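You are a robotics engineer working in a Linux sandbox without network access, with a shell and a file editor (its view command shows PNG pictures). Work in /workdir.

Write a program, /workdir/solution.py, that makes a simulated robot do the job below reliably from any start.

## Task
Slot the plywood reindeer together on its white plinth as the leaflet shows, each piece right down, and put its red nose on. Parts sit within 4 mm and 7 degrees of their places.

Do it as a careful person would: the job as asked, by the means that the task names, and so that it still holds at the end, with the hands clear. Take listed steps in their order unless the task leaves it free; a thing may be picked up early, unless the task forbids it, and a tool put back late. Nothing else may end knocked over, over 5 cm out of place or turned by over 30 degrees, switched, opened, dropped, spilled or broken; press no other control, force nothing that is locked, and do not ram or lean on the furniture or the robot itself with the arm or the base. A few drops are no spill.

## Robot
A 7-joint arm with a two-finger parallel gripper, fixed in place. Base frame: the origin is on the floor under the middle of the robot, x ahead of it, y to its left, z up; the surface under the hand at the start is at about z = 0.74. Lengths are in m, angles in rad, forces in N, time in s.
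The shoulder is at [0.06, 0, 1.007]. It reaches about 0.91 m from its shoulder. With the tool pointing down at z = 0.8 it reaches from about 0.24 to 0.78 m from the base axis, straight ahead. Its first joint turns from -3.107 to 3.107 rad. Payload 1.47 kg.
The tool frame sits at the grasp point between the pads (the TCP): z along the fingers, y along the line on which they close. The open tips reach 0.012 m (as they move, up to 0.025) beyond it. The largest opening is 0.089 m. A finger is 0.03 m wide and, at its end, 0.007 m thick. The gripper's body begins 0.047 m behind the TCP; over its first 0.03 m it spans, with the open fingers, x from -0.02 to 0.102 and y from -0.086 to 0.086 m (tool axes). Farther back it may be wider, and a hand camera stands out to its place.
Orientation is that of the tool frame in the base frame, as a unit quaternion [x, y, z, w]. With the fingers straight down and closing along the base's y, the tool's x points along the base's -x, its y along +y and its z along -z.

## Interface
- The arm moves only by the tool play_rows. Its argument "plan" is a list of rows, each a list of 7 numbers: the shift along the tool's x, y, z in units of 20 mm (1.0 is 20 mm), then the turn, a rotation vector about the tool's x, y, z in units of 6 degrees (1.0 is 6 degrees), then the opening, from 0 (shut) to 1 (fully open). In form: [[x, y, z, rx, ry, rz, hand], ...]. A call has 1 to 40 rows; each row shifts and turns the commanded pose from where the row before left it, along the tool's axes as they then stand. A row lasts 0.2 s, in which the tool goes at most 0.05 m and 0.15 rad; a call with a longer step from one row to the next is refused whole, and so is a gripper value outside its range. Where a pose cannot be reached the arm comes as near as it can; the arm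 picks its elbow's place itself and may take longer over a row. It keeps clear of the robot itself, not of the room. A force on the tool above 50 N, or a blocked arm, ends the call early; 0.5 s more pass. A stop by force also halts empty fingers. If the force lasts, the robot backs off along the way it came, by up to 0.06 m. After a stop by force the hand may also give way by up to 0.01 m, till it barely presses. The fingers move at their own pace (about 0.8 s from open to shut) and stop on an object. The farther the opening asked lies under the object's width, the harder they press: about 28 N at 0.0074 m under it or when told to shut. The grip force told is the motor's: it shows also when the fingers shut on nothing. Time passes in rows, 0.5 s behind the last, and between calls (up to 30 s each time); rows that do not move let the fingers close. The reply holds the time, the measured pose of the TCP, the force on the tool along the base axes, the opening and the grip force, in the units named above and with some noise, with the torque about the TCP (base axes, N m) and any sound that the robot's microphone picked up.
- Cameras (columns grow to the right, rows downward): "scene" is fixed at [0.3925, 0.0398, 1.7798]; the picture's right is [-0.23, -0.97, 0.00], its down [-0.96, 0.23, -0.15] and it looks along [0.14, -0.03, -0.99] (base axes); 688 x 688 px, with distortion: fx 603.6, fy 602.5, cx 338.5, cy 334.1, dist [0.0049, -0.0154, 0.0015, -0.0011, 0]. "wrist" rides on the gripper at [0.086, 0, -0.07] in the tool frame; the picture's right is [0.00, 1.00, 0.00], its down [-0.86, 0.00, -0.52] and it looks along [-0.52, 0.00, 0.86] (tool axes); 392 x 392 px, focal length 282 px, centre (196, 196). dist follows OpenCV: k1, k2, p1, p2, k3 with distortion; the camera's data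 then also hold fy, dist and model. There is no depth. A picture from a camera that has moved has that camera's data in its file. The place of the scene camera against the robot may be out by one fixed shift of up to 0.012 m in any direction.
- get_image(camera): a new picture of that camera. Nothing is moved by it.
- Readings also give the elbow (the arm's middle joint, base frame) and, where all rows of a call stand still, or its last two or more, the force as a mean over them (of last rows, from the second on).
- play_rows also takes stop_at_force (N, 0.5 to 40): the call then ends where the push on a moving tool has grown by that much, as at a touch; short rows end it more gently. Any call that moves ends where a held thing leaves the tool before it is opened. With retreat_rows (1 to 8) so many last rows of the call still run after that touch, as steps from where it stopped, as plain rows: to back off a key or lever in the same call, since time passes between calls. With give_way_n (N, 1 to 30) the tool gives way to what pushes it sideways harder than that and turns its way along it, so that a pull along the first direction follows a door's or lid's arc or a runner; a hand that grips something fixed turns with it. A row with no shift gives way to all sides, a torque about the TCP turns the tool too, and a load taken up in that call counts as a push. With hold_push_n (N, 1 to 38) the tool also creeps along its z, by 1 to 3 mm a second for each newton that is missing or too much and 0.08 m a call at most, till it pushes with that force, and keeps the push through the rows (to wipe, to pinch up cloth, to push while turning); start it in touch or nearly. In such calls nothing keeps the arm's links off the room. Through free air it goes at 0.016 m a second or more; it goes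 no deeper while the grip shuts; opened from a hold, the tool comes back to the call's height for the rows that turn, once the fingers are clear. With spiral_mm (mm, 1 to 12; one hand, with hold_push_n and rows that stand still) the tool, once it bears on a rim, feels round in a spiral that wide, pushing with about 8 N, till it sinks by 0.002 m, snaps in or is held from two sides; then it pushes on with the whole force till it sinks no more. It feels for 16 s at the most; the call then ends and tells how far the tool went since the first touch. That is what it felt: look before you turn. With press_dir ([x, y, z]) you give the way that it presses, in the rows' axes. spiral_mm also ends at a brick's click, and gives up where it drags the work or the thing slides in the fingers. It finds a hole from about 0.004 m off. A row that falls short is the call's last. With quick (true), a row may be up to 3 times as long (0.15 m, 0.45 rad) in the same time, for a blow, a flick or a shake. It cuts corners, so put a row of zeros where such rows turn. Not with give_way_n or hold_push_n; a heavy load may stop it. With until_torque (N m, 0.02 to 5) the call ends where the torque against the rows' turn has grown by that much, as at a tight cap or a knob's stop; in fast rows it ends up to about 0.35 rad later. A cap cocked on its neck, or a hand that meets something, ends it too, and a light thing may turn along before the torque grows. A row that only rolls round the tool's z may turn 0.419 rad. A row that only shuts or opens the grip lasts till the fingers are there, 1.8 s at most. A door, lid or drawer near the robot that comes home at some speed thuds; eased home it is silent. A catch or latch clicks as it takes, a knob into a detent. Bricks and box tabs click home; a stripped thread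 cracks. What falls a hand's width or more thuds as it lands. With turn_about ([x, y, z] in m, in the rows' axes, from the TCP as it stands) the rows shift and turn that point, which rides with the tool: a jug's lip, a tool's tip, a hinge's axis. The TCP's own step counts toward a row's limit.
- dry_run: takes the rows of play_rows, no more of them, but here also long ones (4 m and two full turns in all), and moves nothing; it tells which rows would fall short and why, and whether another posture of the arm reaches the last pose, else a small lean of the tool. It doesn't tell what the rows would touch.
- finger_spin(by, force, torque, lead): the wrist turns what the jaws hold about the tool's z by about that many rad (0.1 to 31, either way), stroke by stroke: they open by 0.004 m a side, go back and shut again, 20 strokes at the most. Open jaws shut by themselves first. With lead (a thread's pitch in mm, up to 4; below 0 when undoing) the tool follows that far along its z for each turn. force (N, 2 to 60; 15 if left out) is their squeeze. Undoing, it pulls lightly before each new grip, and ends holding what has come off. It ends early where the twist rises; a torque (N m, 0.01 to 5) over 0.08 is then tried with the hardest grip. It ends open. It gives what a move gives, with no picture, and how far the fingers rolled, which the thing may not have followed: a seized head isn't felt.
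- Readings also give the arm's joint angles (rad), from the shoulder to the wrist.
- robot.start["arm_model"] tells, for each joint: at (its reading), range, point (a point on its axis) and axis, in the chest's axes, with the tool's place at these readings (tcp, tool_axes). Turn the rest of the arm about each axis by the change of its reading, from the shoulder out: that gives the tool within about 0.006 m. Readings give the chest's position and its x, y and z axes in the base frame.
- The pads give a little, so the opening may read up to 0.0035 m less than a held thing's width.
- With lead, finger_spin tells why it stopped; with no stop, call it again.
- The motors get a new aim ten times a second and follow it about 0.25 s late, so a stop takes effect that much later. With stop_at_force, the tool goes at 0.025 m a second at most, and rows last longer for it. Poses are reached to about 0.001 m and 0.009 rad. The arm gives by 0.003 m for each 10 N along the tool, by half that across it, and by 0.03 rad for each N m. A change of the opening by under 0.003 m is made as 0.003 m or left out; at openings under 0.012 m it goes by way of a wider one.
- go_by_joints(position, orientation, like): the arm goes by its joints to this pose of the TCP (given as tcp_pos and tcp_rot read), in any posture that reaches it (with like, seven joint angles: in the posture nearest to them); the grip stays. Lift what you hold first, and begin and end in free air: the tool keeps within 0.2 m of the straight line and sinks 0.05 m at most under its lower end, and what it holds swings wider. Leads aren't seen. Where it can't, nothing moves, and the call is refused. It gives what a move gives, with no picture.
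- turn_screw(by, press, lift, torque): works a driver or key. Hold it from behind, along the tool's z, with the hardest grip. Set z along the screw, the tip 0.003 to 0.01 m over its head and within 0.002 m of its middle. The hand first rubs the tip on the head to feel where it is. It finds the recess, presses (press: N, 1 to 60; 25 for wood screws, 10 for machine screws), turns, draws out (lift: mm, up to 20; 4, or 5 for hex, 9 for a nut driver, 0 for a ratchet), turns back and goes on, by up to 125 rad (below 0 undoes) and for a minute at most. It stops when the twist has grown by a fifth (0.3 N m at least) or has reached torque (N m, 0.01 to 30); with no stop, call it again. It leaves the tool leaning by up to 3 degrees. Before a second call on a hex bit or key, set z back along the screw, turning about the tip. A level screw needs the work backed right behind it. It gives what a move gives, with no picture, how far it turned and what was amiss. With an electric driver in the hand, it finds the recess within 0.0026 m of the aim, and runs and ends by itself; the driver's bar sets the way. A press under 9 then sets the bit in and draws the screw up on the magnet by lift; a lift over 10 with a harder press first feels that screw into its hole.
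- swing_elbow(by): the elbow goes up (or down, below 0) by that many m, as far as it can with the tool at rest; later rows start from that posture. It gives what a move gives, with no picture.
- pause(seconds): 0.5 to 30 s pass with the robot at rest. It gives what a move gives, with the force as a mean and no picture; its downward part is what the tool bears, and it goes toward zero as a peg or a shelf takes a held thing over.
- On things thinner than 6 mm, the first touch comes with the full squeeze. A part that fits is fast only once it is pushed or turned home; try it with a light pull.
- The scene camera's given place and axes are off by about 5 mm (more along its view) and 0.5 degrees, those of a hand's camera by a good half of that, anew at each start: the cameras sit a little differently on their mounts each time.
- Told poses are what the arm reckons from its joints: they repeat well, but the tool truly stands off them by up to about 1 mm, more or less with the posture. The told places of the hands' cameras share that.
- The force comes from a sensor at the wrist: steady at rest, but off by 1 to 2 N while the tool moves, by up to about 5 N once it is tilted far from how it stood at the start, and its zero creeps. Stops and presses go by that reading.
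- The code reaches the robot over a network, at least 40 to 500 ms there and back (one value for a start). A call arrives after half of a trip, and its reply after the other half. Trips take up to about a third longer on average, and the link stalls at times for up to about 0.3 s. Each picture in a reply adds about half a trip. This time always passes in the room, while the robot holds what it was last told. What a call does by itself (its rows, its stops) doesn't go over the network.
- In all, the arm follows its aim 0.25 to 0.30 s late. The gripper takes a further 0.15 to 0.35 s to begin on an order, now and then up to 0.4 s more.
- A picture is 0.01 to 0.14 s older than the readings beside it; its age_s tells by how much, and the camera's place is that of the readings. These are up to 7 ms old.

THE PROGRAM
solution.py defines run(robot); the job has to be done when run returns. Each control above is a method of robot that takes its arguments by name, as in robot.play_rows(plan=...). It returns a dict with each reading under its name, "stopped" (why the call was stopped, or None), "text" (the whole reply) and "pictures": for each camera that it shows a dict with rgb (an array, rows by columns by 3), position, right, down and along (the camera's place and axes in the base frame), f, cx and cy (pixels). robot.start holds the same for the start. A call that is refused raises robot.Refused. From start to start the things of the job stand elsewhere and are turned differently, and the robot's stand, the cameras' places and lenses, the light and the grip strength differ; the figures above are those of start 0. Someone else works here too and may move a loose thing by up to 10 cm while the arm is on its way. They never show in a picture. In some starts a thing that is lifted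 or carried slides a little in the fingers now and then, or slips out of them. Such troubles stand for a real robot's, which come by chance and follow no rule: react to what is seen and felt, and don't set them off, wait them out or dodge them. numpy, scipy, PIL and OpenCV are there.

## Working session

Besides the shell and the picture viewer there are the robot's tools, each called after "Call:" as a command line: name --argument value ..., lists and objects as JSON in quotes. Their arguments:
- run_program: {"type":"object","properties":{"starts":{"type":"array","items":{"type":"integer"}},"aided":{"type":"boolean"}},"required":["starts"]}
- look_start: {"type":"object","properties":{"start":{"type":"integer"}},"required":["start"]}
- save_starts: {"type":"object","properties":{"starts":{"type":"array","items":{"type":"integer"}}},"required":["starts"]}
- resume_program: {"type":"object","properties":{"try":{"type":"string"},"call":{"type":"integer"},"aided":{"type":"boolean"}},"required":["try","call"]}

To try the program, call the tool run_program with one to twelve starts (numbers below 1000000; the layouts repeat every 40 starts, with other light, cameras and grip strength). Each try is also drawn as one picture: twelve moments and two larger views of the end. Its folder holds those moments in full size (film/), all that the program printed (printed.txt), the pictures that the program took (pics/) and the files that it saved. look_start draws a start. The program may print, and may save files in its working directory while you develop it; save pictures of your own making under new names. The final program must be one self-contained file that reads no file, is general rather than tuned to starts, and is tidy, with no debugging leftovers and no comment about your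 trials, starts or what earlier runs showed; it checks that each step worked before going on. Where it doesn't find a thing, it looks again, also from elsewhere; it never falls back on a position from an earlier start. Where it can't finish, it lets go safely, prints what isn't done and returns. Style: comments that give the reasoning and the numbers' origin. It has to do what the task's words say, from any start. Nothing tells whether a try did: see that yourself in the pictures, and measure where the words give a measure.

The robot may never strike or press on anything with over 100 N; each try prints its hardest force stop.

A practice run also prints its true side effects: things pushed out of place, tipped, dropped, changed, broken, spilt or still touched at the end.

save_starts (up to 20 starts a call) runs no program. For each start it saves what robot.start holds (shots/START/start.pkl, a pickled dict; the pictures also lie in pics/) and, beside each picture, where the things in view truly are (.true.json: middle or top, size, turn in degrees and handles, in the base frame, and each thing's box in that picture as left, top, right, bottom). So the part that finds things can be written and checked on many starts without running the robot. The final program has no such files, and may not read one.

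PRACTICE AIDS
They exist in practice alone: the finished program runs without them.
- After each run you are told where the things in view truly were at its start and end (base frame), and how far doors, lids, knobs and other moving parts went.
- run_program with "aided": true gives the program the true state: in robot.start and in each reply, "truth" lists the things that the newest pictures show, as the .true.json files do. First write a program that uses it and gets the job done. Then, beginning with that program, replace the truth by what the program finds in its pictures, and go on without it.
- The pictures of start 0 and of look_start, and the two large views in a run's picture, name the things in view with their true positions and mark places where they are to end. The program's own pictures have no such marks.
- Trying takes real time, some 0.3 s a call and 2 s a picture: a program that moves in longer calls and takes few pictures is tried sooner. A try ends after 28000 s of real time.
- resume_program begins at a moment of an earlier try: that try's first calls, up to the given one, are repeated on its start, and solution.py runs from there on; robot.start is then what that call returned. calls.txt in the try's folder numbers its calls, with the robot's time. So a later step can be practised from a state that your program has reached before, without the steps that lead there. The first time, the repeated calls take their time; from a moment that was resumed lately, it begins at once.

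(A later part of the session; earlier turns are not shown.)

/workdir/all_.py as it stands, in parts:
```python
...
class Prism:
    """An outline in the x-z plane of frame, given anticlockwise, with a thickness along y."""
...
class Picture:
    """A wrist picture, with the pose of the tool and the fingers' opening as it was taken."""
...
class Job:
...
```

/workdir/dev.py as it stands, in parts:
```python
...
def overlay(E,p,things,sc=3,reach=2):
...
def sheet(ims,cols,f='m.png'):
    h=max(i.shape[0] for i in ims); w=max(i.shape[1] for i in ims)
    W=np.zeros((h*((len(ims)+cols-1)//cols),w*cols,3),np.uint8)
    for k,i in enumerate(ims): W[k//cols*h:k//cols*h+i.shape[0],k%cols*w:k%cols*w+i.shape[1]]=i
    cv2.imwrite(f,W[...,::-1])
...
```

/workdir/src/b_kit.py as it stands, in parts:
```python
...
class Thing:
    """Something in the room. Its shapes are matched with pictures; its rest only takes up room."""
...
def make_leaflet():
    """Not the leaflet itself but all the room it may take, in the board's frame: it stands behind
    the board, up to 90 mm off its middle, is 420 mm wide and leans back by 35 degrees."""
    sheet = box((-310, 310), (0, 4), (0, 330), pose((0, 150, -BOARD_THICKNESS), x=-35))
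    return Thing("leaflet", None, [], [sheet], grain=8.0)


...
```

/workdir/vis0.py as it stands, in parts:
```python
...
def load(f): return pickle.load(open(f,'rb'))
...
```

```bash
cd /workdir; cut -c1-230 runs/020_start4/log.txt
```

```text
   0.0 c0   get_bearings()
   3.8 c1    survey(0)
  17.8 c13   survey -> [#0 #1 #2 #3 #4 #5]  
  17.8 c13   fit plinth [#0 #1 #2 #3 #4 #5] 0.83 moved[ 3.5  1.2 -5.3  0.   0.  -0.1] 
  17.8 c13   find_pieces([#0 #1 #2 #3 #4 #5])
  17.8 c13    search(body, [#0 #1 #2 #3 #4 #5]) -> 0.78 (1.9s) body: [699.2 314.2 806.3] yaw-89.8 tilt0.7 err[ 2.2  2.2 -5.7] T:yaw-90.0 tilt0
  17.8 c13    search(front legs, [#0 #1 #2 #3 #4 #5]) -> 0.83 (1.5s) front legs: [568.1 326.2 795.3] yaw179.2 tilt0.2 err[ 1.1  1.2 -4.7] T:yaw-90.0 tilt0
  17.8 c13    search(hind legs, [#0 #1 #2 #3 #4 #5]) -> 0.87 (1.5s) hind legs: [567.5 385.9 797.2] yaw0.8 tilt0.5 err[ 0.5  0.9 -2.8] T:yaw-90.0 tilt0
  17.8 c13    search(antlers, [#0 #1 #2 #3 #4 #5]) -> 0.57 (1.5s) antlers: [ 567.6 -128.6  790.6] yaw0.6 tilt0.1 err[ 0.6  1.4 -3.4] T:yaw-90.0 tilt0
  17.8 c13    search(saddle, [#0 #1 #2 #3 #4 #5]) -> 0.79 (1.4s) saddle: [ 568.3 -193.2  770.1] yaw-0.0 tilt0.6 err[ 1.3  1.8 -1.9] T:yaw-90.0 tilt0
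  17.8 c13    search(ears, [#0 #1 #2 #3 #4 #5]) -> 0.83 (1.2s) ears: [ 567.8 -258.5  761.1] yaw-179.7 tilt0.1 err[ 0.8  1.5 -2.9] T:yaw-90.0 tilt0
  17.8 c13    search(nose, [#0 #1 #2 #3 #4 #5]) -> 0.85  nose: [ 687.8 -163.6  762.3] yaw34.9 tilt0.0 err[ 0.8  1.4 -3.7] T:yaw-90.0 tilt0
  48.3 c23   fit plinth [#6 #7 #8 #9 #10] 0.96 moved[-1.5 -2.1  4.4 -0.1 -0.1  0.5] mount[ 2.2  2.7 -4.1  0.2  0.1 -0.1]
  48.3 c23   fit board [#0 #1 #2 #3 #4 #5] 0.84 moved[-2.9 -2.4  0.  -0.  -0.  -0. ] 
  48.3 c23   fit front legs [#0 #1 #2 #3 #4 #5] 0.74 moved[-1.9 -3.3  3.3  0.1  0.1 -0.4] 
  48.3 c23   fit hind legs [#0 #1 #2 #3 #4 #5] 0.85 moved[-1.9 -3.2  3.8 -0.4  0.1  0.1] 
  48.3 c23   fit body [#0 #1 #2 #3 #4 #5] 0.74 moved[-1.8 -2.8  4.5  0.  -0.1  0.1] 
  48.3 c23   fit saddle [#0 #1 #2 #3 #4 #5] 0.76 moved[-1.4 -3.2  4.1  1.1  0.2 -0. ] 
  48.3 c23   fit ears [#0 #1 #2 #3 #4 #5] 0.84 moved[-1.3 -3.3  4.1 -0.1  0.   0.2] 
  48.3 c23   fit antlers [#0 #1 #2 #3 #4 #5] 0.53 moved[-1.8 -3.1  4.3  0.1  0.2  0.2] 
  48.3 c23   fit nose [#0 #1 #2 #3 #4 #5] 0.76 moved[-1.4 -3.2  4.3 -0.   0.   0. ] 
  48.3 c23  locate(front legs)
  60.0 c27   look_at(front legs, 2) -> [#11 #12]  
  60.0 c27   fit front legs [#11 #12] 0.97 moved[ 1.3  0.8  1.  -0.1  0.1  1.9] 
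  60.0 c27  locate -> [#11 #12]  front legs: [567.5 323.7 799.6] yaw-179.3 tilt0.3 err[ 0.5 -1.3 -0.4] T:yaw-90.0 tilt0
  60.0 c27  is_seated(front legs) -> False  
  60.0 c28  choose(front legs) -> <SEAT grip(w9 c0 tip[ 0.  0. 45.] z[  0.   0. -10.]) to [582.3  14.3 832.1] spin-1 lean0>  
  60.0 c28  take(front legs, grip(w9 c0 tip[ 0.  0. 45.] z[  0.   0. -10.]), [#11 #12])
  60.0 c29   !stopped stopped in row 12: the force on the tool passed its limit at 50 N (the readings are from a [ 0.5 -0.7  1. ]
  63.4 c29  take RAISED Setback('stopped in row 12: the force on the tool passed its limit at 50 N (the readings are from after the stop); the commanded pose is now the measured one')
  63.4 c29  free_hand()
  65.1 c30  locate(front legs)
  74.2 c34   look_at(front legs, 2) -> [#13 #14]  
  74.2 c34   fit front legs [#13 #14] 0.97 moved[-0.6  5.4  0.1  6.   0.  -0.2] 
  74.2 c34  locate -> [#13 #14]  front legs: [567.  328.8 799.6] yaw-179.5 tilt6.3 err[-0.  -1.2 -0.4] T:yaw-90.0 tilt6
  74.2 c34  is_seated(front legs) -> False  
  74.2 c35  choose(front legs) -> <SEAT grip(w9 c6 tip[ 0.  0. 62.] z[  0.   0. -10.]) to [582.4  14.3 849.1] spin-1 lean0>  
  74.2 c35  take(front legs, grip(w9 c6 tip[ 0.  0. 62.] z[  0.   0. -10.]), [#13 #14])
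  77.8 c37   fit front legs [#15] 0.92 moved[-0.2 -0.2  0.1  0.9  0.   0.1] 
  81.7 c39   guarded False off [-0.2  0.4 -0.4] [ 0.1 -0.1  0.4]
  83.2 c40   grip(0) -> None  9.2
  85.0 c42   fit front legs [#16] 0.95 moved[-0.1 -0.6 -0.2 -0.4  0.   0.2] 
  85.0 c42   fit front legs [#16] 0.95 moved[-0.1 -0.6 -0.2 -0.4  0.   0.2] 
  85.0 c42  measure_in_hand(front legs, #16) -> 0.95  [ -0.1   0.4  86.6   0.4 180.    0.6] front legs*: [566.8 329.  825. ] yaw-179.4 tilt7.0 err[-0.2  0.  -0. ] T:yaw-90.0 tilt7
  90.1 c43  insert(front legs, <SEAT grip(w9 c6 tip[ 0.  0. 62.] z[  0.   0. -10.]) to [582.4  14.3 849.1] spin-1 lean0>)
  90.1 c44    fit front legs [#17] 1.00 moved[-0.1  0.   0.   0.1 -0.  -0. ] 
  90.1 c44    fit front legs [#17] 1.00 moved[-0.2  0.  -0.9  0.1  0.  -0. ] 
  90.1 c44   measure_in_hand(front legs, #17) -> 1.00  [ -0.2   0.4  86.6   0.4 180.    0.5] front legs*: [581.6  14.4 834.6] yaw-179.4 tilt0.4 err[-0.4 -0.6 -0.4] T:yaw-90.0 tilt0
  90.1 c44   fit plinth [#17] 0.98 moved[-0.5  0.2  0.6  0.   0.   0.1] 
  93.1 c47   !stopped stopped in row 8: the force on the tool changed by as much as was asked; the commanded pos [-0.2 -0.1  0.6]
  95.4 c47   guarded True off [ 0.5 -0.1  1.4] [-0.2 -0.1  0.6]
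  95.4 c47   release(front legs, [581.8  14.4 762.9] spin151 lean180)
  96.7 c48    grip(17.90) -> None  18.5
  98.7 c49  locate(front legs)
 109.0 c53   look_at(front legs, 2) -> [#18 #19]  
 109.0 c53   fit plinth [#18 #19] 1.00 moved[ 0.3 -0.6  0.2 -0.   0.1  0.3] 
 109.0 c53   fit front legs [#18 #19] 0.99 moved[ 1.1 -0.9  0.1 -0.4  0.1  0. ] 
 109.0 c53  locate -> [#18 #19]  front legs: [582.9  13.6 813.9] yaw-179.5 tilt0.3 err[-0.1 -0.4 -0.1] T:yaw-90.0 tilt0
 109.0 c53  is_seated(front legs) -> True  
 109.0 c53  locate(hind legs)
 121.1 c57   look_at(hind legs, 2) -> [#20 #21]  
 121.1 c57   fit hind legs [#20 #21] 0.95 moved[ 1.9  0.7 -1.5  0.5 -0.5  0.4] 
 121.1 c57  locate -> [#20 #21]  hind legs: [567.6 383.5 799.5] yaw1.3 tilt0.3 err[ 0.6 -1.5 -0.5] T:yaw-90.0 tilt0
 121.1 c57  is_seated(hind legs) -> False  
 121.1 c58  choose(hind legs) -> <SEAT grip(w9 c0 tip[-0.  0. 45.] z[ -0.   0. -10.]) to [581.3 103.8 832.8] spin-9 lean0>  
 121.1 c58  take(hind legs, grip(w9 c0 tip[-0.  0. 45.] z[ -0.   0. -10.]), [#20 #21])
 125.4 c60   fit hind legs [#22] 0.24 moved[-0.3  0.4  0.  -0.4  0.1 -0.4] 
 125.4 c60  take RAISED Setback('it is no longer where it was')
 125.4 c60  free_hand()
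 127.2 c61  locate(hind legs)
 139.2 c65   look_at(hind legs, 2) -> [#23 #24]  
 139.2 c65   fit hind legs [#23 #24] 0.97 moved[-0.3 -5.1  0.1  7.6  0.2 -0.2] 
 139.2 c65  locate -> [#23 #24]  hind legs: [567.  379.2 799.7] yaw0.7 tilt6.9 err[ 1.  -0.8 -0.3] T:yaw-90.0 tilt6
 139.2 c65  is_seated(hind legs) -> False  
 139.2 c66  choose(hind legs) -> <SEAT grip(w9 c0 tip[-0.  0. 45.] z[ -0.   0. -10.]) to [581.3 103.8 832.8] spin-9 lean0>  
 139.2 c66  take(hind legs, grip(w9 c0 tip[-0.  0. 45.] z[ -0.   0. -10.]), [#23 #24])
 145.8 c68   fit hind legs [#25] 0.89 moved[-0.2  0.   0.1 -0.7 -0.5 -0.1] 
 149.6 c70   guarded False off [-0.2 -0.4 -0. ] [ 0.2 -0.3 -0.1]
 150.9 c71   grip(0) -> None  9.2
 152.8 c73   fit hind legs [#26] 0.99 moved[ 0.3 -0.4 -0.3 -0.1  0.1  0.2] 
 152.8 c73   fit hind legs [#26] 0.92 moved[-0.2 -0.5 -0.6 -0.1  0.9  0.2] 
 152.8 c73  measure_in_hand(hind legs, #26) -> 0.99  [  -0.3   -0.5   69.5 -179.9    0.3   -0.1] hind legs*: [566.7 379.8 825. ] yaw1.0 tilt5.8 err[ 0.7 -0.2  0. ] T:yaw-89.0 tilt6
 157.5 c74  insert(hind legs, <SEAT grip(w9 c0 tip[-0.  0. 45.] z[ -0.   0. -10.]) to [581.3 103.8 832.8] spin-9 lean0>)
 157.5 c75    fit hind legs [#27] 0.96 moved[ 0.1 -0.  -0.1 -0.   0.1  0. ] 
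 157.5 c75    fit hind legs [#27] 0.88 moved[-0.1 -0.1 -0.4  0.1  0.5  0. ] 
 157.5 c75   measure_in_hand(hind legs, #27) -> 0.96  [  -0.4   -0.5   69.5 -179.9    0.3   -0.2] hind legs*: [582.1 103.8 836.2] yaw0.6 tilt0.1 err[ 0.1 -1.2  0.2] T:yaw-90.0 tilt0
 157.5 c75   fit plinth+ [#27] 0.98 moved[ 0.8  0.  -0.2  0.  -0.  -0.1] 
 160.5 c78   !stopped stopped in row 8: the force on the tool changed by as much as was asked; the commanded pos [0.1 0.2 0.9]
 162.6 c78   guarded True off [ 0.3 -0.   2.1] [0.1 0.2 0.9]
 162.6 c78   release(hind legs, [582.1 103.9 762.8] spin-40 lean180)
 164.1 c79    grip(17.90) -> None  18.5
 166.2 c80  locate(hind legs)
 176.9 c84   look_at(hind legs, 2) -> [#28 #29]  
 176.9 c84   fit plinth+ [#28 #29] 0.97 moved[-0.2 -0.4  0.   0.   0.   0.2] 
 176.9 c84   fit hind legs [#28 #29] 0.99 moved[-0.1 -0.6  0.2  0.2 -0.1  0.2] 
 176.9 c84  locate -> [#28 #29]  hind legs: [582.1 103.3 814. ] yaw0.8 tilt0.1 err[ 0.1 -0.7 -0. ] T:yaw-90.0 tilt0
 176.9 c84  is_seated(hind legs) -> True  
 176.9 c84  locate(body)
 187.8 c88   look_at(body, 2) -> [#30 #31]  
 187.8 c88   fit body [#30 #31] 0.93 moved[-0.4 -0.6  1.4 -0.6  0.1  0.1] 
 187.8 c88  locate -> [#30 #31]  body: [697.  310.9 812.3] yaw-89.6 tilt0.2 err[ 0.  -1.1  0.3] T:yaw-90.0 tilt0
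 187.8 c88  is_seated(body) -> False  
 187.8 c89  choose(body) -> <SEAT grip(w9 c12 tip[58.3  0.  76.2] z[ -2.   0. -10.]) to [583.2  -4.  921.5] spin91 lean10>  
 187.8 c89  take(body, grip(w9 c12 tip[58.3  0.  76.2] z[ -2.   0. -10.]), [#30 #31])
 191.8 c91   fit body [#32] 0.95 moved[-0.3 -0.4 -0.1  0.2  0.2  0. ] 
 195.7 c93   guarded False off [-0.3  0.1 -0.4] [ 0.5 -0.3  0. ]
 197.2 c94   grip(0) -> None  9.2
 199.1 c96   fit body [#33] 0.92 moved[-0.1 -0.5 -0.7  0.1 -0.2  0.3] 
 199.1 c96   fit body [#33] 0.90 moved[ 0.1 -0.5 -1.9  0.2  0.5  0.3] 
 199.1 c96  measure_in_hand(body, #33) -> 0.92  [  62.5    0.4   99.8   -0.4 -169.8    0.2] body*: [696.6 310.5 837.6] yaw-88.9 tilt0.9 err[-0.4 -1.5  0.6] T:yaw-89.0 tilt1
 204.6 c97  insert(body, <SEAT grip(w9 c12 tip[58.3  0.  76.2] z[ -2.   0. -10.]) to [583.2  -4.  921.5] spin91 lean10>)
 204.6 c98    fit body [#34] 0.96 moved[-0.   0.  -0.   0.1 -0.1  0.1] 
 204.6 c98    fit body [#34] 0.77 moved[ 0.5 -0.1 -1.5  0.1  0.7 -0.1] 
 204.6 c98   measure_in_hand(body, #34) -> 0.96  [  62.6    0.4   99.7   -0.5 -169.7    0.3] body*: [582.3  34.8 938.8] yaw-89.0 tilt0.1 err[-0.7 -1.2  0.8] T:yaw-89.0 tilt0
 204.6 c98   fit plinth++ [#34] 0.93 moved[-0.9  0.3 -0.1  0.   0.1  0. ] 
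 207.6 c101  !stopped stopped in row 19: the force on the tool changed by as much as was asked; the commanded po [ 0.6 -0.1  0.2]
 212.1 c101  guarded True off [-0.1 -0.2  2.5] [ 0.6 -0.1  0.2]
 212.1 c101  release(body, [581.4  58.7 820.8] spin12 lean180)
 213.4 c102   grip(17.90) -> None  18.5
 215.2 c103 locate(body)
 224.9 c107  look_at(body, 2) -> [#35 #36]  
 224.9 c107  fit plinth++ [#35 #36] 0.89 moved[ 0.3 -0.   0.1 -0.  -0.1 -0.2] 
 224.9 c107  fit body [#35 #36] 0.93 moved[ 0.7 -0.   0.1 -0.2 -0.1  0.1] 
 224.9 c107 locate -> [#35 #36]  body: [582.5  35.2 884. ] yaw-89.2 tilt0.2 err[ 0.5 -1.8  0. ] T:yaw-90.0 tilt0
 224.9 c107 is_seated(body) -> True  
 224.9 c107 locate(saddle)
 238.6 c111  look_at(saddle, 2) -> [#37 #38]  
 238.6 c111  fit saddle [#37 #38] 0.87 moved[-0.6  0.7 -2.2 -1.5 -0.4  1. ] 
 238.6 c111 locate -> [#37 #38]  saddle: [ 566.3 -195.7  772. ] yaw0.9 tilt0.2 err[-0.7 -0.7 -0. ] T:yaw-90.0 tilt0
 238.6 c111 is_seated(saddle) -> False  
 238.6 c112 choose(saddle) -> <SEAT grip(w9 c0 tip[-21.3   0.   14.2] z[  2.   0. -10.]) to [556.4  65.9 880. ] spin-6 lean10>  
 238.6 c112 take(saddle, grip(w9 c0 tip[-21.3   0.   14.2] z[  2.   0. -10.]), [#37 #38])
 243.7 c114  fit saddle [#39] 0.92 moved[ 0.2  0.4 -0.1 -0.2  0.  -0.6] 
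 247.6 c116  guarded False off [-0.1  0.3 -0.1] [ 0.7 -0.2 -0.1]
 248.9 c117  grip(0) -> None  9.2
 250.7 c119  fit saddle [#40] 0.97 moved[-0.3 -0.4 -0.8 -0.6 -0.1  0.1] 
 250.7 c119  fit saddle [#40] 0.97 moved[-0.3 -0.4 -0.8 -0.6 -0.1  0.1] 
 250.7 c119 measure_in_hand(saddle, #40) -> 0.97  [ -25.1   -0.5   37.9 -178.8    0.3  -15.4] saddle*: [ 565.8 -194.1  797.8] yaw0.5 tilt0.7 err[-0.2 -0.1  0.8] T:yaw-90.0 tilt0
 257.3 c120 insert(saddle, <SEAT grip(w9 c0 tip[-21.3   0.   14.2] z[  2.   0. -10.]) to [556.4  65.9 880. ] spin-6 lean10>)
 257.3 c121   fit saddle [#41] 0.98 moved[ 0.   0.  -0.  -0.1  0.   0.2] 
 257.3 c121   fit saddle [#41] 0.98 moved[ 0.   0.  -0.  -0.1  0.   0.2] 
 257.3 c121  measure_in_hand(saddle, #41) -> 0.98  [ -25.2   -0.4   37.9 -178.7    0.6  -15.5] saddle*: [582.4  65.9 910. ] yaw1.1 tilt0.5 err[-0.6 -0.1 -0. ] T:yaw-89.0 tilt1
 257.3 c121  fit plinth+++ [#41] 0.96 moved[ 0.2  0.5  0.2  0.2 -0.1  0. ] 
 257.3 c121  fit body [#41] 0.97 moved[ 0.   0.1  0.1 -0.1  0.1 -0. ] 
 264.2 c124  guarded False off [-0.2  0.2  2. ] [-0.2 -0.3  2.5]
 264.2 c124  release(saddle, [581.8  67.  841.7] spin-91 lean180)
 265.4 c125   grip(17.90) -> None  18.2
 267.5 c126 locate(saddle)
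 280.4 c130  look_at(saddle, 2) -> [#42 #43]  
 280.4 c130  fit plinth+++ [#42 #43] 0.84 moved[-0.5 -0.4 -0.5 -0.1  0.   0.1] 
 280.4 c130  fit body [#42 #43] 0.90 moved[ 0.1 -0.3 -0.1  0.1 -0.3  0. ] 
 280.4 c130  fit saddle [#42 #43] 0.99 moved[ 0.1 -0.1  0.6 -0.   0.  -0.7] 
 280.4 c130 locate -> [#42 #43]  saddle: [582.   67.  865.3] yaw0.2 tilt0.2 err[-0.  -1.   0.3] T:yaw-90.0 tilt0
 280.4 c130 is_seated(saddle) -> True  
 280.4 c130 locate(ears)
 291.3 c134  look_at(ears, 2) -> [#44 #45]  
 291.3 c134  fit ears [#44 #45] 0.98 moved[-0.2  0.8 -1.1  1.2 -0.1 -0.2] 
 291.3 c134 locate -> [#44 #45]  ears: [ 566.3 -261.2  764.2] yaw-179.7 tilt1.0 err[-0.7 -1.2  0.2] T:yaw-90.0 tilt0
 291.3 c134 is_seated(ears) -> False  
 291.3 c135 choose(ears) -> <SEAT grip(w9 c0 tip[-23.    0.   11.5] z[  0.   0. -10.]) to [606.   -0.9 961. ] spin1 lean0>  
 291.3 c135 take(ears, grip(w9 c0 tip[-23.    0.   11.5] z[  0.   0. -10.]), [#44 #45])
 294.9 c137  fit ears [#46] 0.88 moved[ 0.2  0.2  0.1 -0.1 -0.3  0.2] 
 298.6 c139  guarded False off [ 0.8  0.2 -0.1] [ 0.7 -0.2  0.2]
 300.1 c140  grip(0) -> None  9.2
 301.9 c142  fit ears [#47] 0.97 moved[-0.3 -0.2 -0.6 -0.   0.1  0.5] 
 301.9 c142  fit ears [#47] 0.97 moved[-0.3 -0.2 -0.6 -0.   0.1  0.5] 
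 301.9 c142 measure_in_hand(ears, #47) -> 0.97  [-23.3   0.3  35.7   0.7 179.9   0. ] ears*: [ 566.3 -260.7  790.2] yaw-178.7 tilt1.0 err[ 0.3 -0.7  0.2] T:yaw-89.0 tilt1
 308.0 c143 insert(ears, <SEAT grip(w9 c0 tip[-23.    0.   11.5] z[  0.   0. -10.]) to [606.   -0.9 961. ] spin1 lean0>)
 308.0 c144   fit ears [#48] 0.99 moved[-0.  -0.  -0.1 -0.   0.1  0. ] 
 308.0 c144   fit ears [#48] 0.99 moved[-0.  -0.  -0.1 -0.   0.1  0. ] 
 308.0 c144  measure_in_hand(ears, #48) -> 0.99  [-23.4   0.4  35.6   0.8 179.8   0.1] ears*: [584.2  -1.8 972.4] yaw-178.9 tilt0.4 err[ 0.2 -0.8  0.4] T:yaw-89.0 tilt0
 308.0 c144  fit plinth++++ [#48] 0.94 moved[-0.6 -0.4  0.2 -0.   0.  -0. ] 
 308.0 c144  fit body [#48] 0.93 moved[ 0.   0.2  0.1 -0.2 -0.  -0. ] 
 314.1 c147  guarded False off [-0.1  0.3  1.8] [ 0.5 -0.4  3.2]
 314.1 c147  release(ears, [582.5  -1.7 925. ] spin103 lean180)
 315.6 c148   grip(18.20) -> None  18.2
 317.7 c149 locate(ears)
 326.5 c153  look_at(ears, 2) -> [#49 #50]  
 326.5 c153  fit plinth++++ [#49 #50] 0.95 moved[ 0.2  0.2 -0.1  0.1  0.   0.1] 
 326.5 c153  fit body [#49 #50] 0.93 moved[-0.1 -0.  -0.1 -0.1  0.2 -0. ] 
 326.5 c153  fit ears [#49 #50] 0.96 moved[-0.3  0.1 -0.1  0.2  0.4  0. ] 
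 326.5 c153 locate -> [#49 #50]  ears: [582.4  -1.4 940.5] yaw-179.0 tilt0.5 err[ 0.4 -0.4  0.5] T:yaw-89.0 tilt0
 326.5 c153 is_seated(ears) -> True  
 326.5 c153 locate(antlers)
 336.0 c157  look_at(antlers, 2) -> [#51 #52]  
 336.0 c157  fit antlers [#51 #52] 0.58 moved[ 0.6  0.6 -0.5 -0.1 -0.2 -0.5] 
 336.0 c157 locate -> [#51 #52]  antlers: [ 566.4 -131.   794.4] yaw0.2 tilt0.1 err[-0.6 -1.   0.4] T:yaw-90.0 tilt0
 336.0 c157 is_seated(antlers) -> False  
 336.0 c158 choose(antlers) -> <SEAT grip(w9 c0 tip[-22.   0.  32.] z[ -0.   0. -10.]) to [561.2 -26.  978.2] spin4 lean0>  
 336.0 c158 take(antlers, grip(w9 c0 tip[-22.   0.  32.] z[ -0.   0. -10.]), [#51 #52])
 341.4 c160  fit antlers [#53] 0.42 moved[-0.4  0.5 -0.  -0.1 -0.1  0.1] 
 345.4 c162  guarded False off [ 0.7  0.2 -0.2] [ 0.7 -0.2 -0.1]
 346.9 c163  grip(0) -> None  9.2
 348.8 c165  fit antlers [#54] 0.58 moved[ 0.1 -0.3 -0.6  0.  -0.2  0.2] 
 348.8 c165  fit antlers [#54] 0.13 moved[-0.3  0.6 -0.3 -0.1 -0.  -0.3] 
 348.8 c165 measure_in_hand(antlers, #54) -> 0.58  [-22.1  -0.3  56.3 180.   -0.2  -0.3] antlers*: [ 566.  -130.2  819.8] yaw0.3 tilt0.2 err[ 0.  -0.2  0.8] T:yaw-90.0 tilt0
 353.5 c166 insert(antlers, <SEAT grip(w9 c0 tip[-22.   0.  32.] z[ -0.   0. -10.]) to [561.2 -26.  978.2] spin4 lean0>)
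 353.5 c167   fit antlers [#55] 0.74 moved[ 0.  -0.  -0.1  0.   0.   0. ] 
 353.5 c167   fit antlers [#55] 0.21 moved[-0.2  1.1 -0.5 -0.6 -0.1 -0.2] 
 353.5 c167  measure_in_hand(antlers, #55) -> 0.74  [-22.2  -0.3  56.2 180.   -0.3  -0.2] antlers*: [ 582.7  -24.9 1002.5] yaw1.2 tilt0.2 err[-0.3  0.1  0.5] T:yaw-89.0 tilt0
 353.5 c167  fit plinth+++++ [#55] 0.91 moved[-0.   0.   0.5  0.1 -0.1 -0. ] 
 353.5 c167  fit body [#55] 0.96 moved[-0.  -0.1  0.   0.2  0.   0.1] 
 359.6 c170  guarded False off [-0.  -0.9  1.3] [ 0.6 -0.6  2.4]
 359.6 c170  release(antlers, [582.6 -25.6 922. ] spin-26 lean180)
 360.9 c171   grip(18.20) -> None  18.5
 362.9 c172 locate(antlers)
 372.6 c176  look_at(antlers, 2) -> [#56 #57]  
 372.6 c176  fit plinth+++++ [#56 #57] 0.94 moved[-0.1  0.1 -0.6 -0.1  0.1 -0.1] 
 372.6 c176  fit body [#56 #57] 0.94 moved[ 0.1 -0.2  0.2 -0.   0.1 -0.1] 
 372.6 c176  fit antlers [#56 #57] 0.68 moved[-0.  -0.3  0.3  0.5 -0.1 -0.1] 
 372.6 c176 locate -> [#56 #57]  antlers: [582.6 -25.6 967.6] yaw0.9 tilt0.3 err[-0.4 -0.6  0.6] T:yaw-89.0 tilt0
 372.6 c176 is_seated(antlers) -> True  
 372.6 c176 locate(nose)
 381.2 c180  look_at(nose, 2) -> [#58 #59]  
 381.2 c180  fit nose [#58 #59] 0.83 moved[ 0.5  0.9 -0.1  0.  -0.   0. ] 
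 381.2 c180 locate -> [#58 #59]  nose: [ 686.9 -165.8  766.6] yaw34.9 tilt0.0 err[-0.1 -0.8  0.6] T:yaw-90.0 tilt0
 381.2 c180 is_seated(nose) -> False  
 381.2 c181 choose(nose) -> <SEAT grip(w21 c0 tip[-0.   0.   1.6] z[  0.   0. -10.]) to [583.3 -63.6 951.3] spin-73 lean0>  
 381.2 c181 take(nose, grip(w21 c0 tip[-0.   0.   1.6] z[  0.   0. -10.]), [#58 #59])
 387.5 c183  fit nose [#60] 1.00 moved[-0.3 -0.1 -0.1  0.   0.   0. ] 
 391.2 c185  guarded False off [0.7 0.1 0.3] [ 0.8  0.2 -0.3]
 392.7 c186  grip(0) -> None  19.5
 394.5 c188  fit nose [#61] 0.72 moved[-0.5 -0.2 -0.1  0.   0.  -0. ] 
 394.5 c188  fit nose [#61] 0.72 moved[-0.5 -0.2 -0.1  0.   0.  -0. ] 
 394.5 c188 measure_in_hand(nose, #61) -> 0.72  [   0.1   -0.5   26.5 -163.2   75.9   -0. ] nose*: [ 687.  -165.3  791.5] yaw34.9 tilt0.3 err[-0.  -1.3  0.5] T:yaw-80.0 tilt0
 399.6 c189 insert(nose, <SEAT grip(w21 c0 tip[-0.   0.   1.6] z[  0.   0. -10.]) to [583.3 -63.6 951.3] spin-73 lean0>)
 399.6 c190   fit nose [#62] 0.76 moved[-0.  -0.3 -0.1  0.  -0.  -0. ] 
 399.6 c190   fit nose [#62] 0.00 moved[ 0.1  0.   0.1 -0.  -0.  -0. ] 
 399.6 c190  measure_in_hand(nose, #62) -> 0.76  [  -0.    -0.7   26.4 -163.2   75.9   -0. ] nose*: [582.6 -64.2 955. ] yaw-29.1 tilt0.2 err[ 0.6 -1.2  1. ] T:yaw-145.0 tilt0
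 399.6 c190  fit plinth++++++ [#62] 0.89 moved[ 0.2 -0.3  0.3  0.  -0.  -0.1] 
 399.6 c190  fit body [#62] 0.83 moved[ 0.   0.2  0.1 -0.1 -0.1 -0. ] 
 405.0 c193  guarded False off [0.1 0.1 1.4] [ 0.7 -0.2  1. ]
 405.0 c193  release(nose, [583.2 -63.7 925.2] spin-72 lean180)
 406.2 c194   grip(28.50) -> None  28.4
 408.3 c195 locate(nose)
 416.1 c199  look_at(nose, 2) -> [#63 #64]  
 416.1 c199  fit plinth++++++ [#63 #64] 0.83 moved[ 0.3 -0.3 -0.2  0.2 -0.   0.2] 
 416.1 c199  fit body [#63 #64] 0.83 moved[-0.2 -0.1  0.2  0.1  0.   0.1] 
 416.1 c199  fit nose [#63 #64] 1.00 moved[ 0.  -0.8 -0.1 -0.  -0.   0. ] 
 416.1 c199 locate -> [#63 #64]  nose: [583.2 -64.4 934.6] yaw-29.3 tilt0.3 err[ 0.2 -1.4  0.6] T:yaw-145.0 tilt0
 416.1 c199 is_seated(nose) -> True  
 416.1 c199 END cpu 23
```

View /workdir/runs/020_start4/film.png

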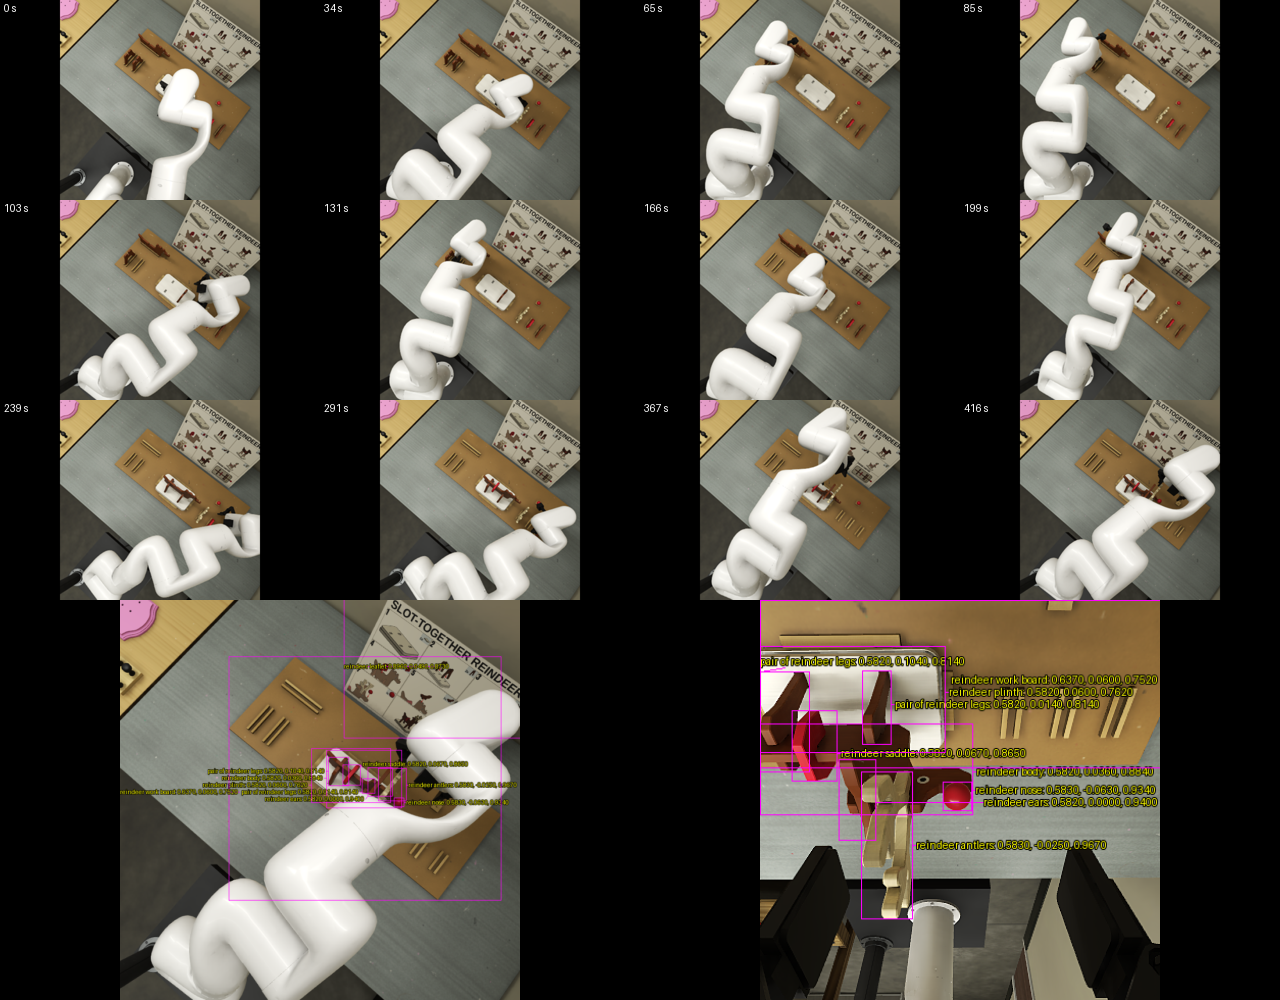

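```bash
cd /workdir; cat >> dev.py <<'E'

class Rec:
    """Replay of a harness recording: r=Rec('020_start4'); p=r.pic(i); j=r.world(i)"""
    def __init__(s,name):
        d=pickle.load(open(f'/workdir/runs/{name}/rec.pkl','rb')); s.pics=d['pics']; s.final=d['final']; s.shoulder=d['shoulder']; s.name=name
    def pic(s,i):
        e=s.pics[i]; raw=dict(e['raw']); raw['rgb']=cv2.imdecode(np.frombuffer(raw['png'],np.uint8),1)
        p=Picture(raw,e['tool'][:3,3],e['width']); p.name=f'#{i}'; p.index=i; p.truth=e['truth']; return p
    def world(s,i):
        st=s.pics[i]['state'] if i<len(s.pics) else s.final; e=s.pics[min(i,len(s.pics)-1)]
        class A(Arm):
            def __init__(a): a.shoulder=s.shoulder; a.opening=e['width']
            pose=e['tool']; width=e['width']
            def can_follow(a,path): return True
        j=Job.__new__(Job); real=globals()['Arm']; globals()['Arm']=lambda r:A()
        try: j.__init__(None)
        finally: globals()['Arm']=real
        if 'leaflet' in st['things']: j.eyes.things.append(make_leaflet())
        if st['racks']: j.eyes.things.append(Thing('racks','board',[],[Prism(o,t,f) for o,t,f in st['racks']]))
        for t in [j.board,*j.eyes.things]: t.pose,t.held=st['things'][t.name]
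        j.eyes.mount=st['mount']; j.eyes.white=st['white']; j.by={t.name:t for t in [j.board,*j.eyes.things]}
        j.seated=[j.by[n] for n in st['seated']]
        return j
    def view(s,i,after=None,names=None,sc=1.5):
        j=s.world(i+1 if after is None else after); p=s.pic(i)
        return overlay(j.eyes,p,[t for t in j.eyes.things if names is None or t.name in names],sc)
E
cat > v.py <<'E'
from dev import *
r=Rec(sys.argv[1]); cols=int(sys.argv[2]); sc=float(sys.argv[3]); ims=[]
for a in sys.argv[4:]:
    i,_,k=a.partition(':'); ims.append(r.view(int(i),int(k) if k.isdigit() else None,[] if k=='-' else None,sc))
sheet(ims,cols)
E
python3 v.py 020_start4 3 1.5 51:53 52 53 54 56:58 57
```

```text
(no output)
```

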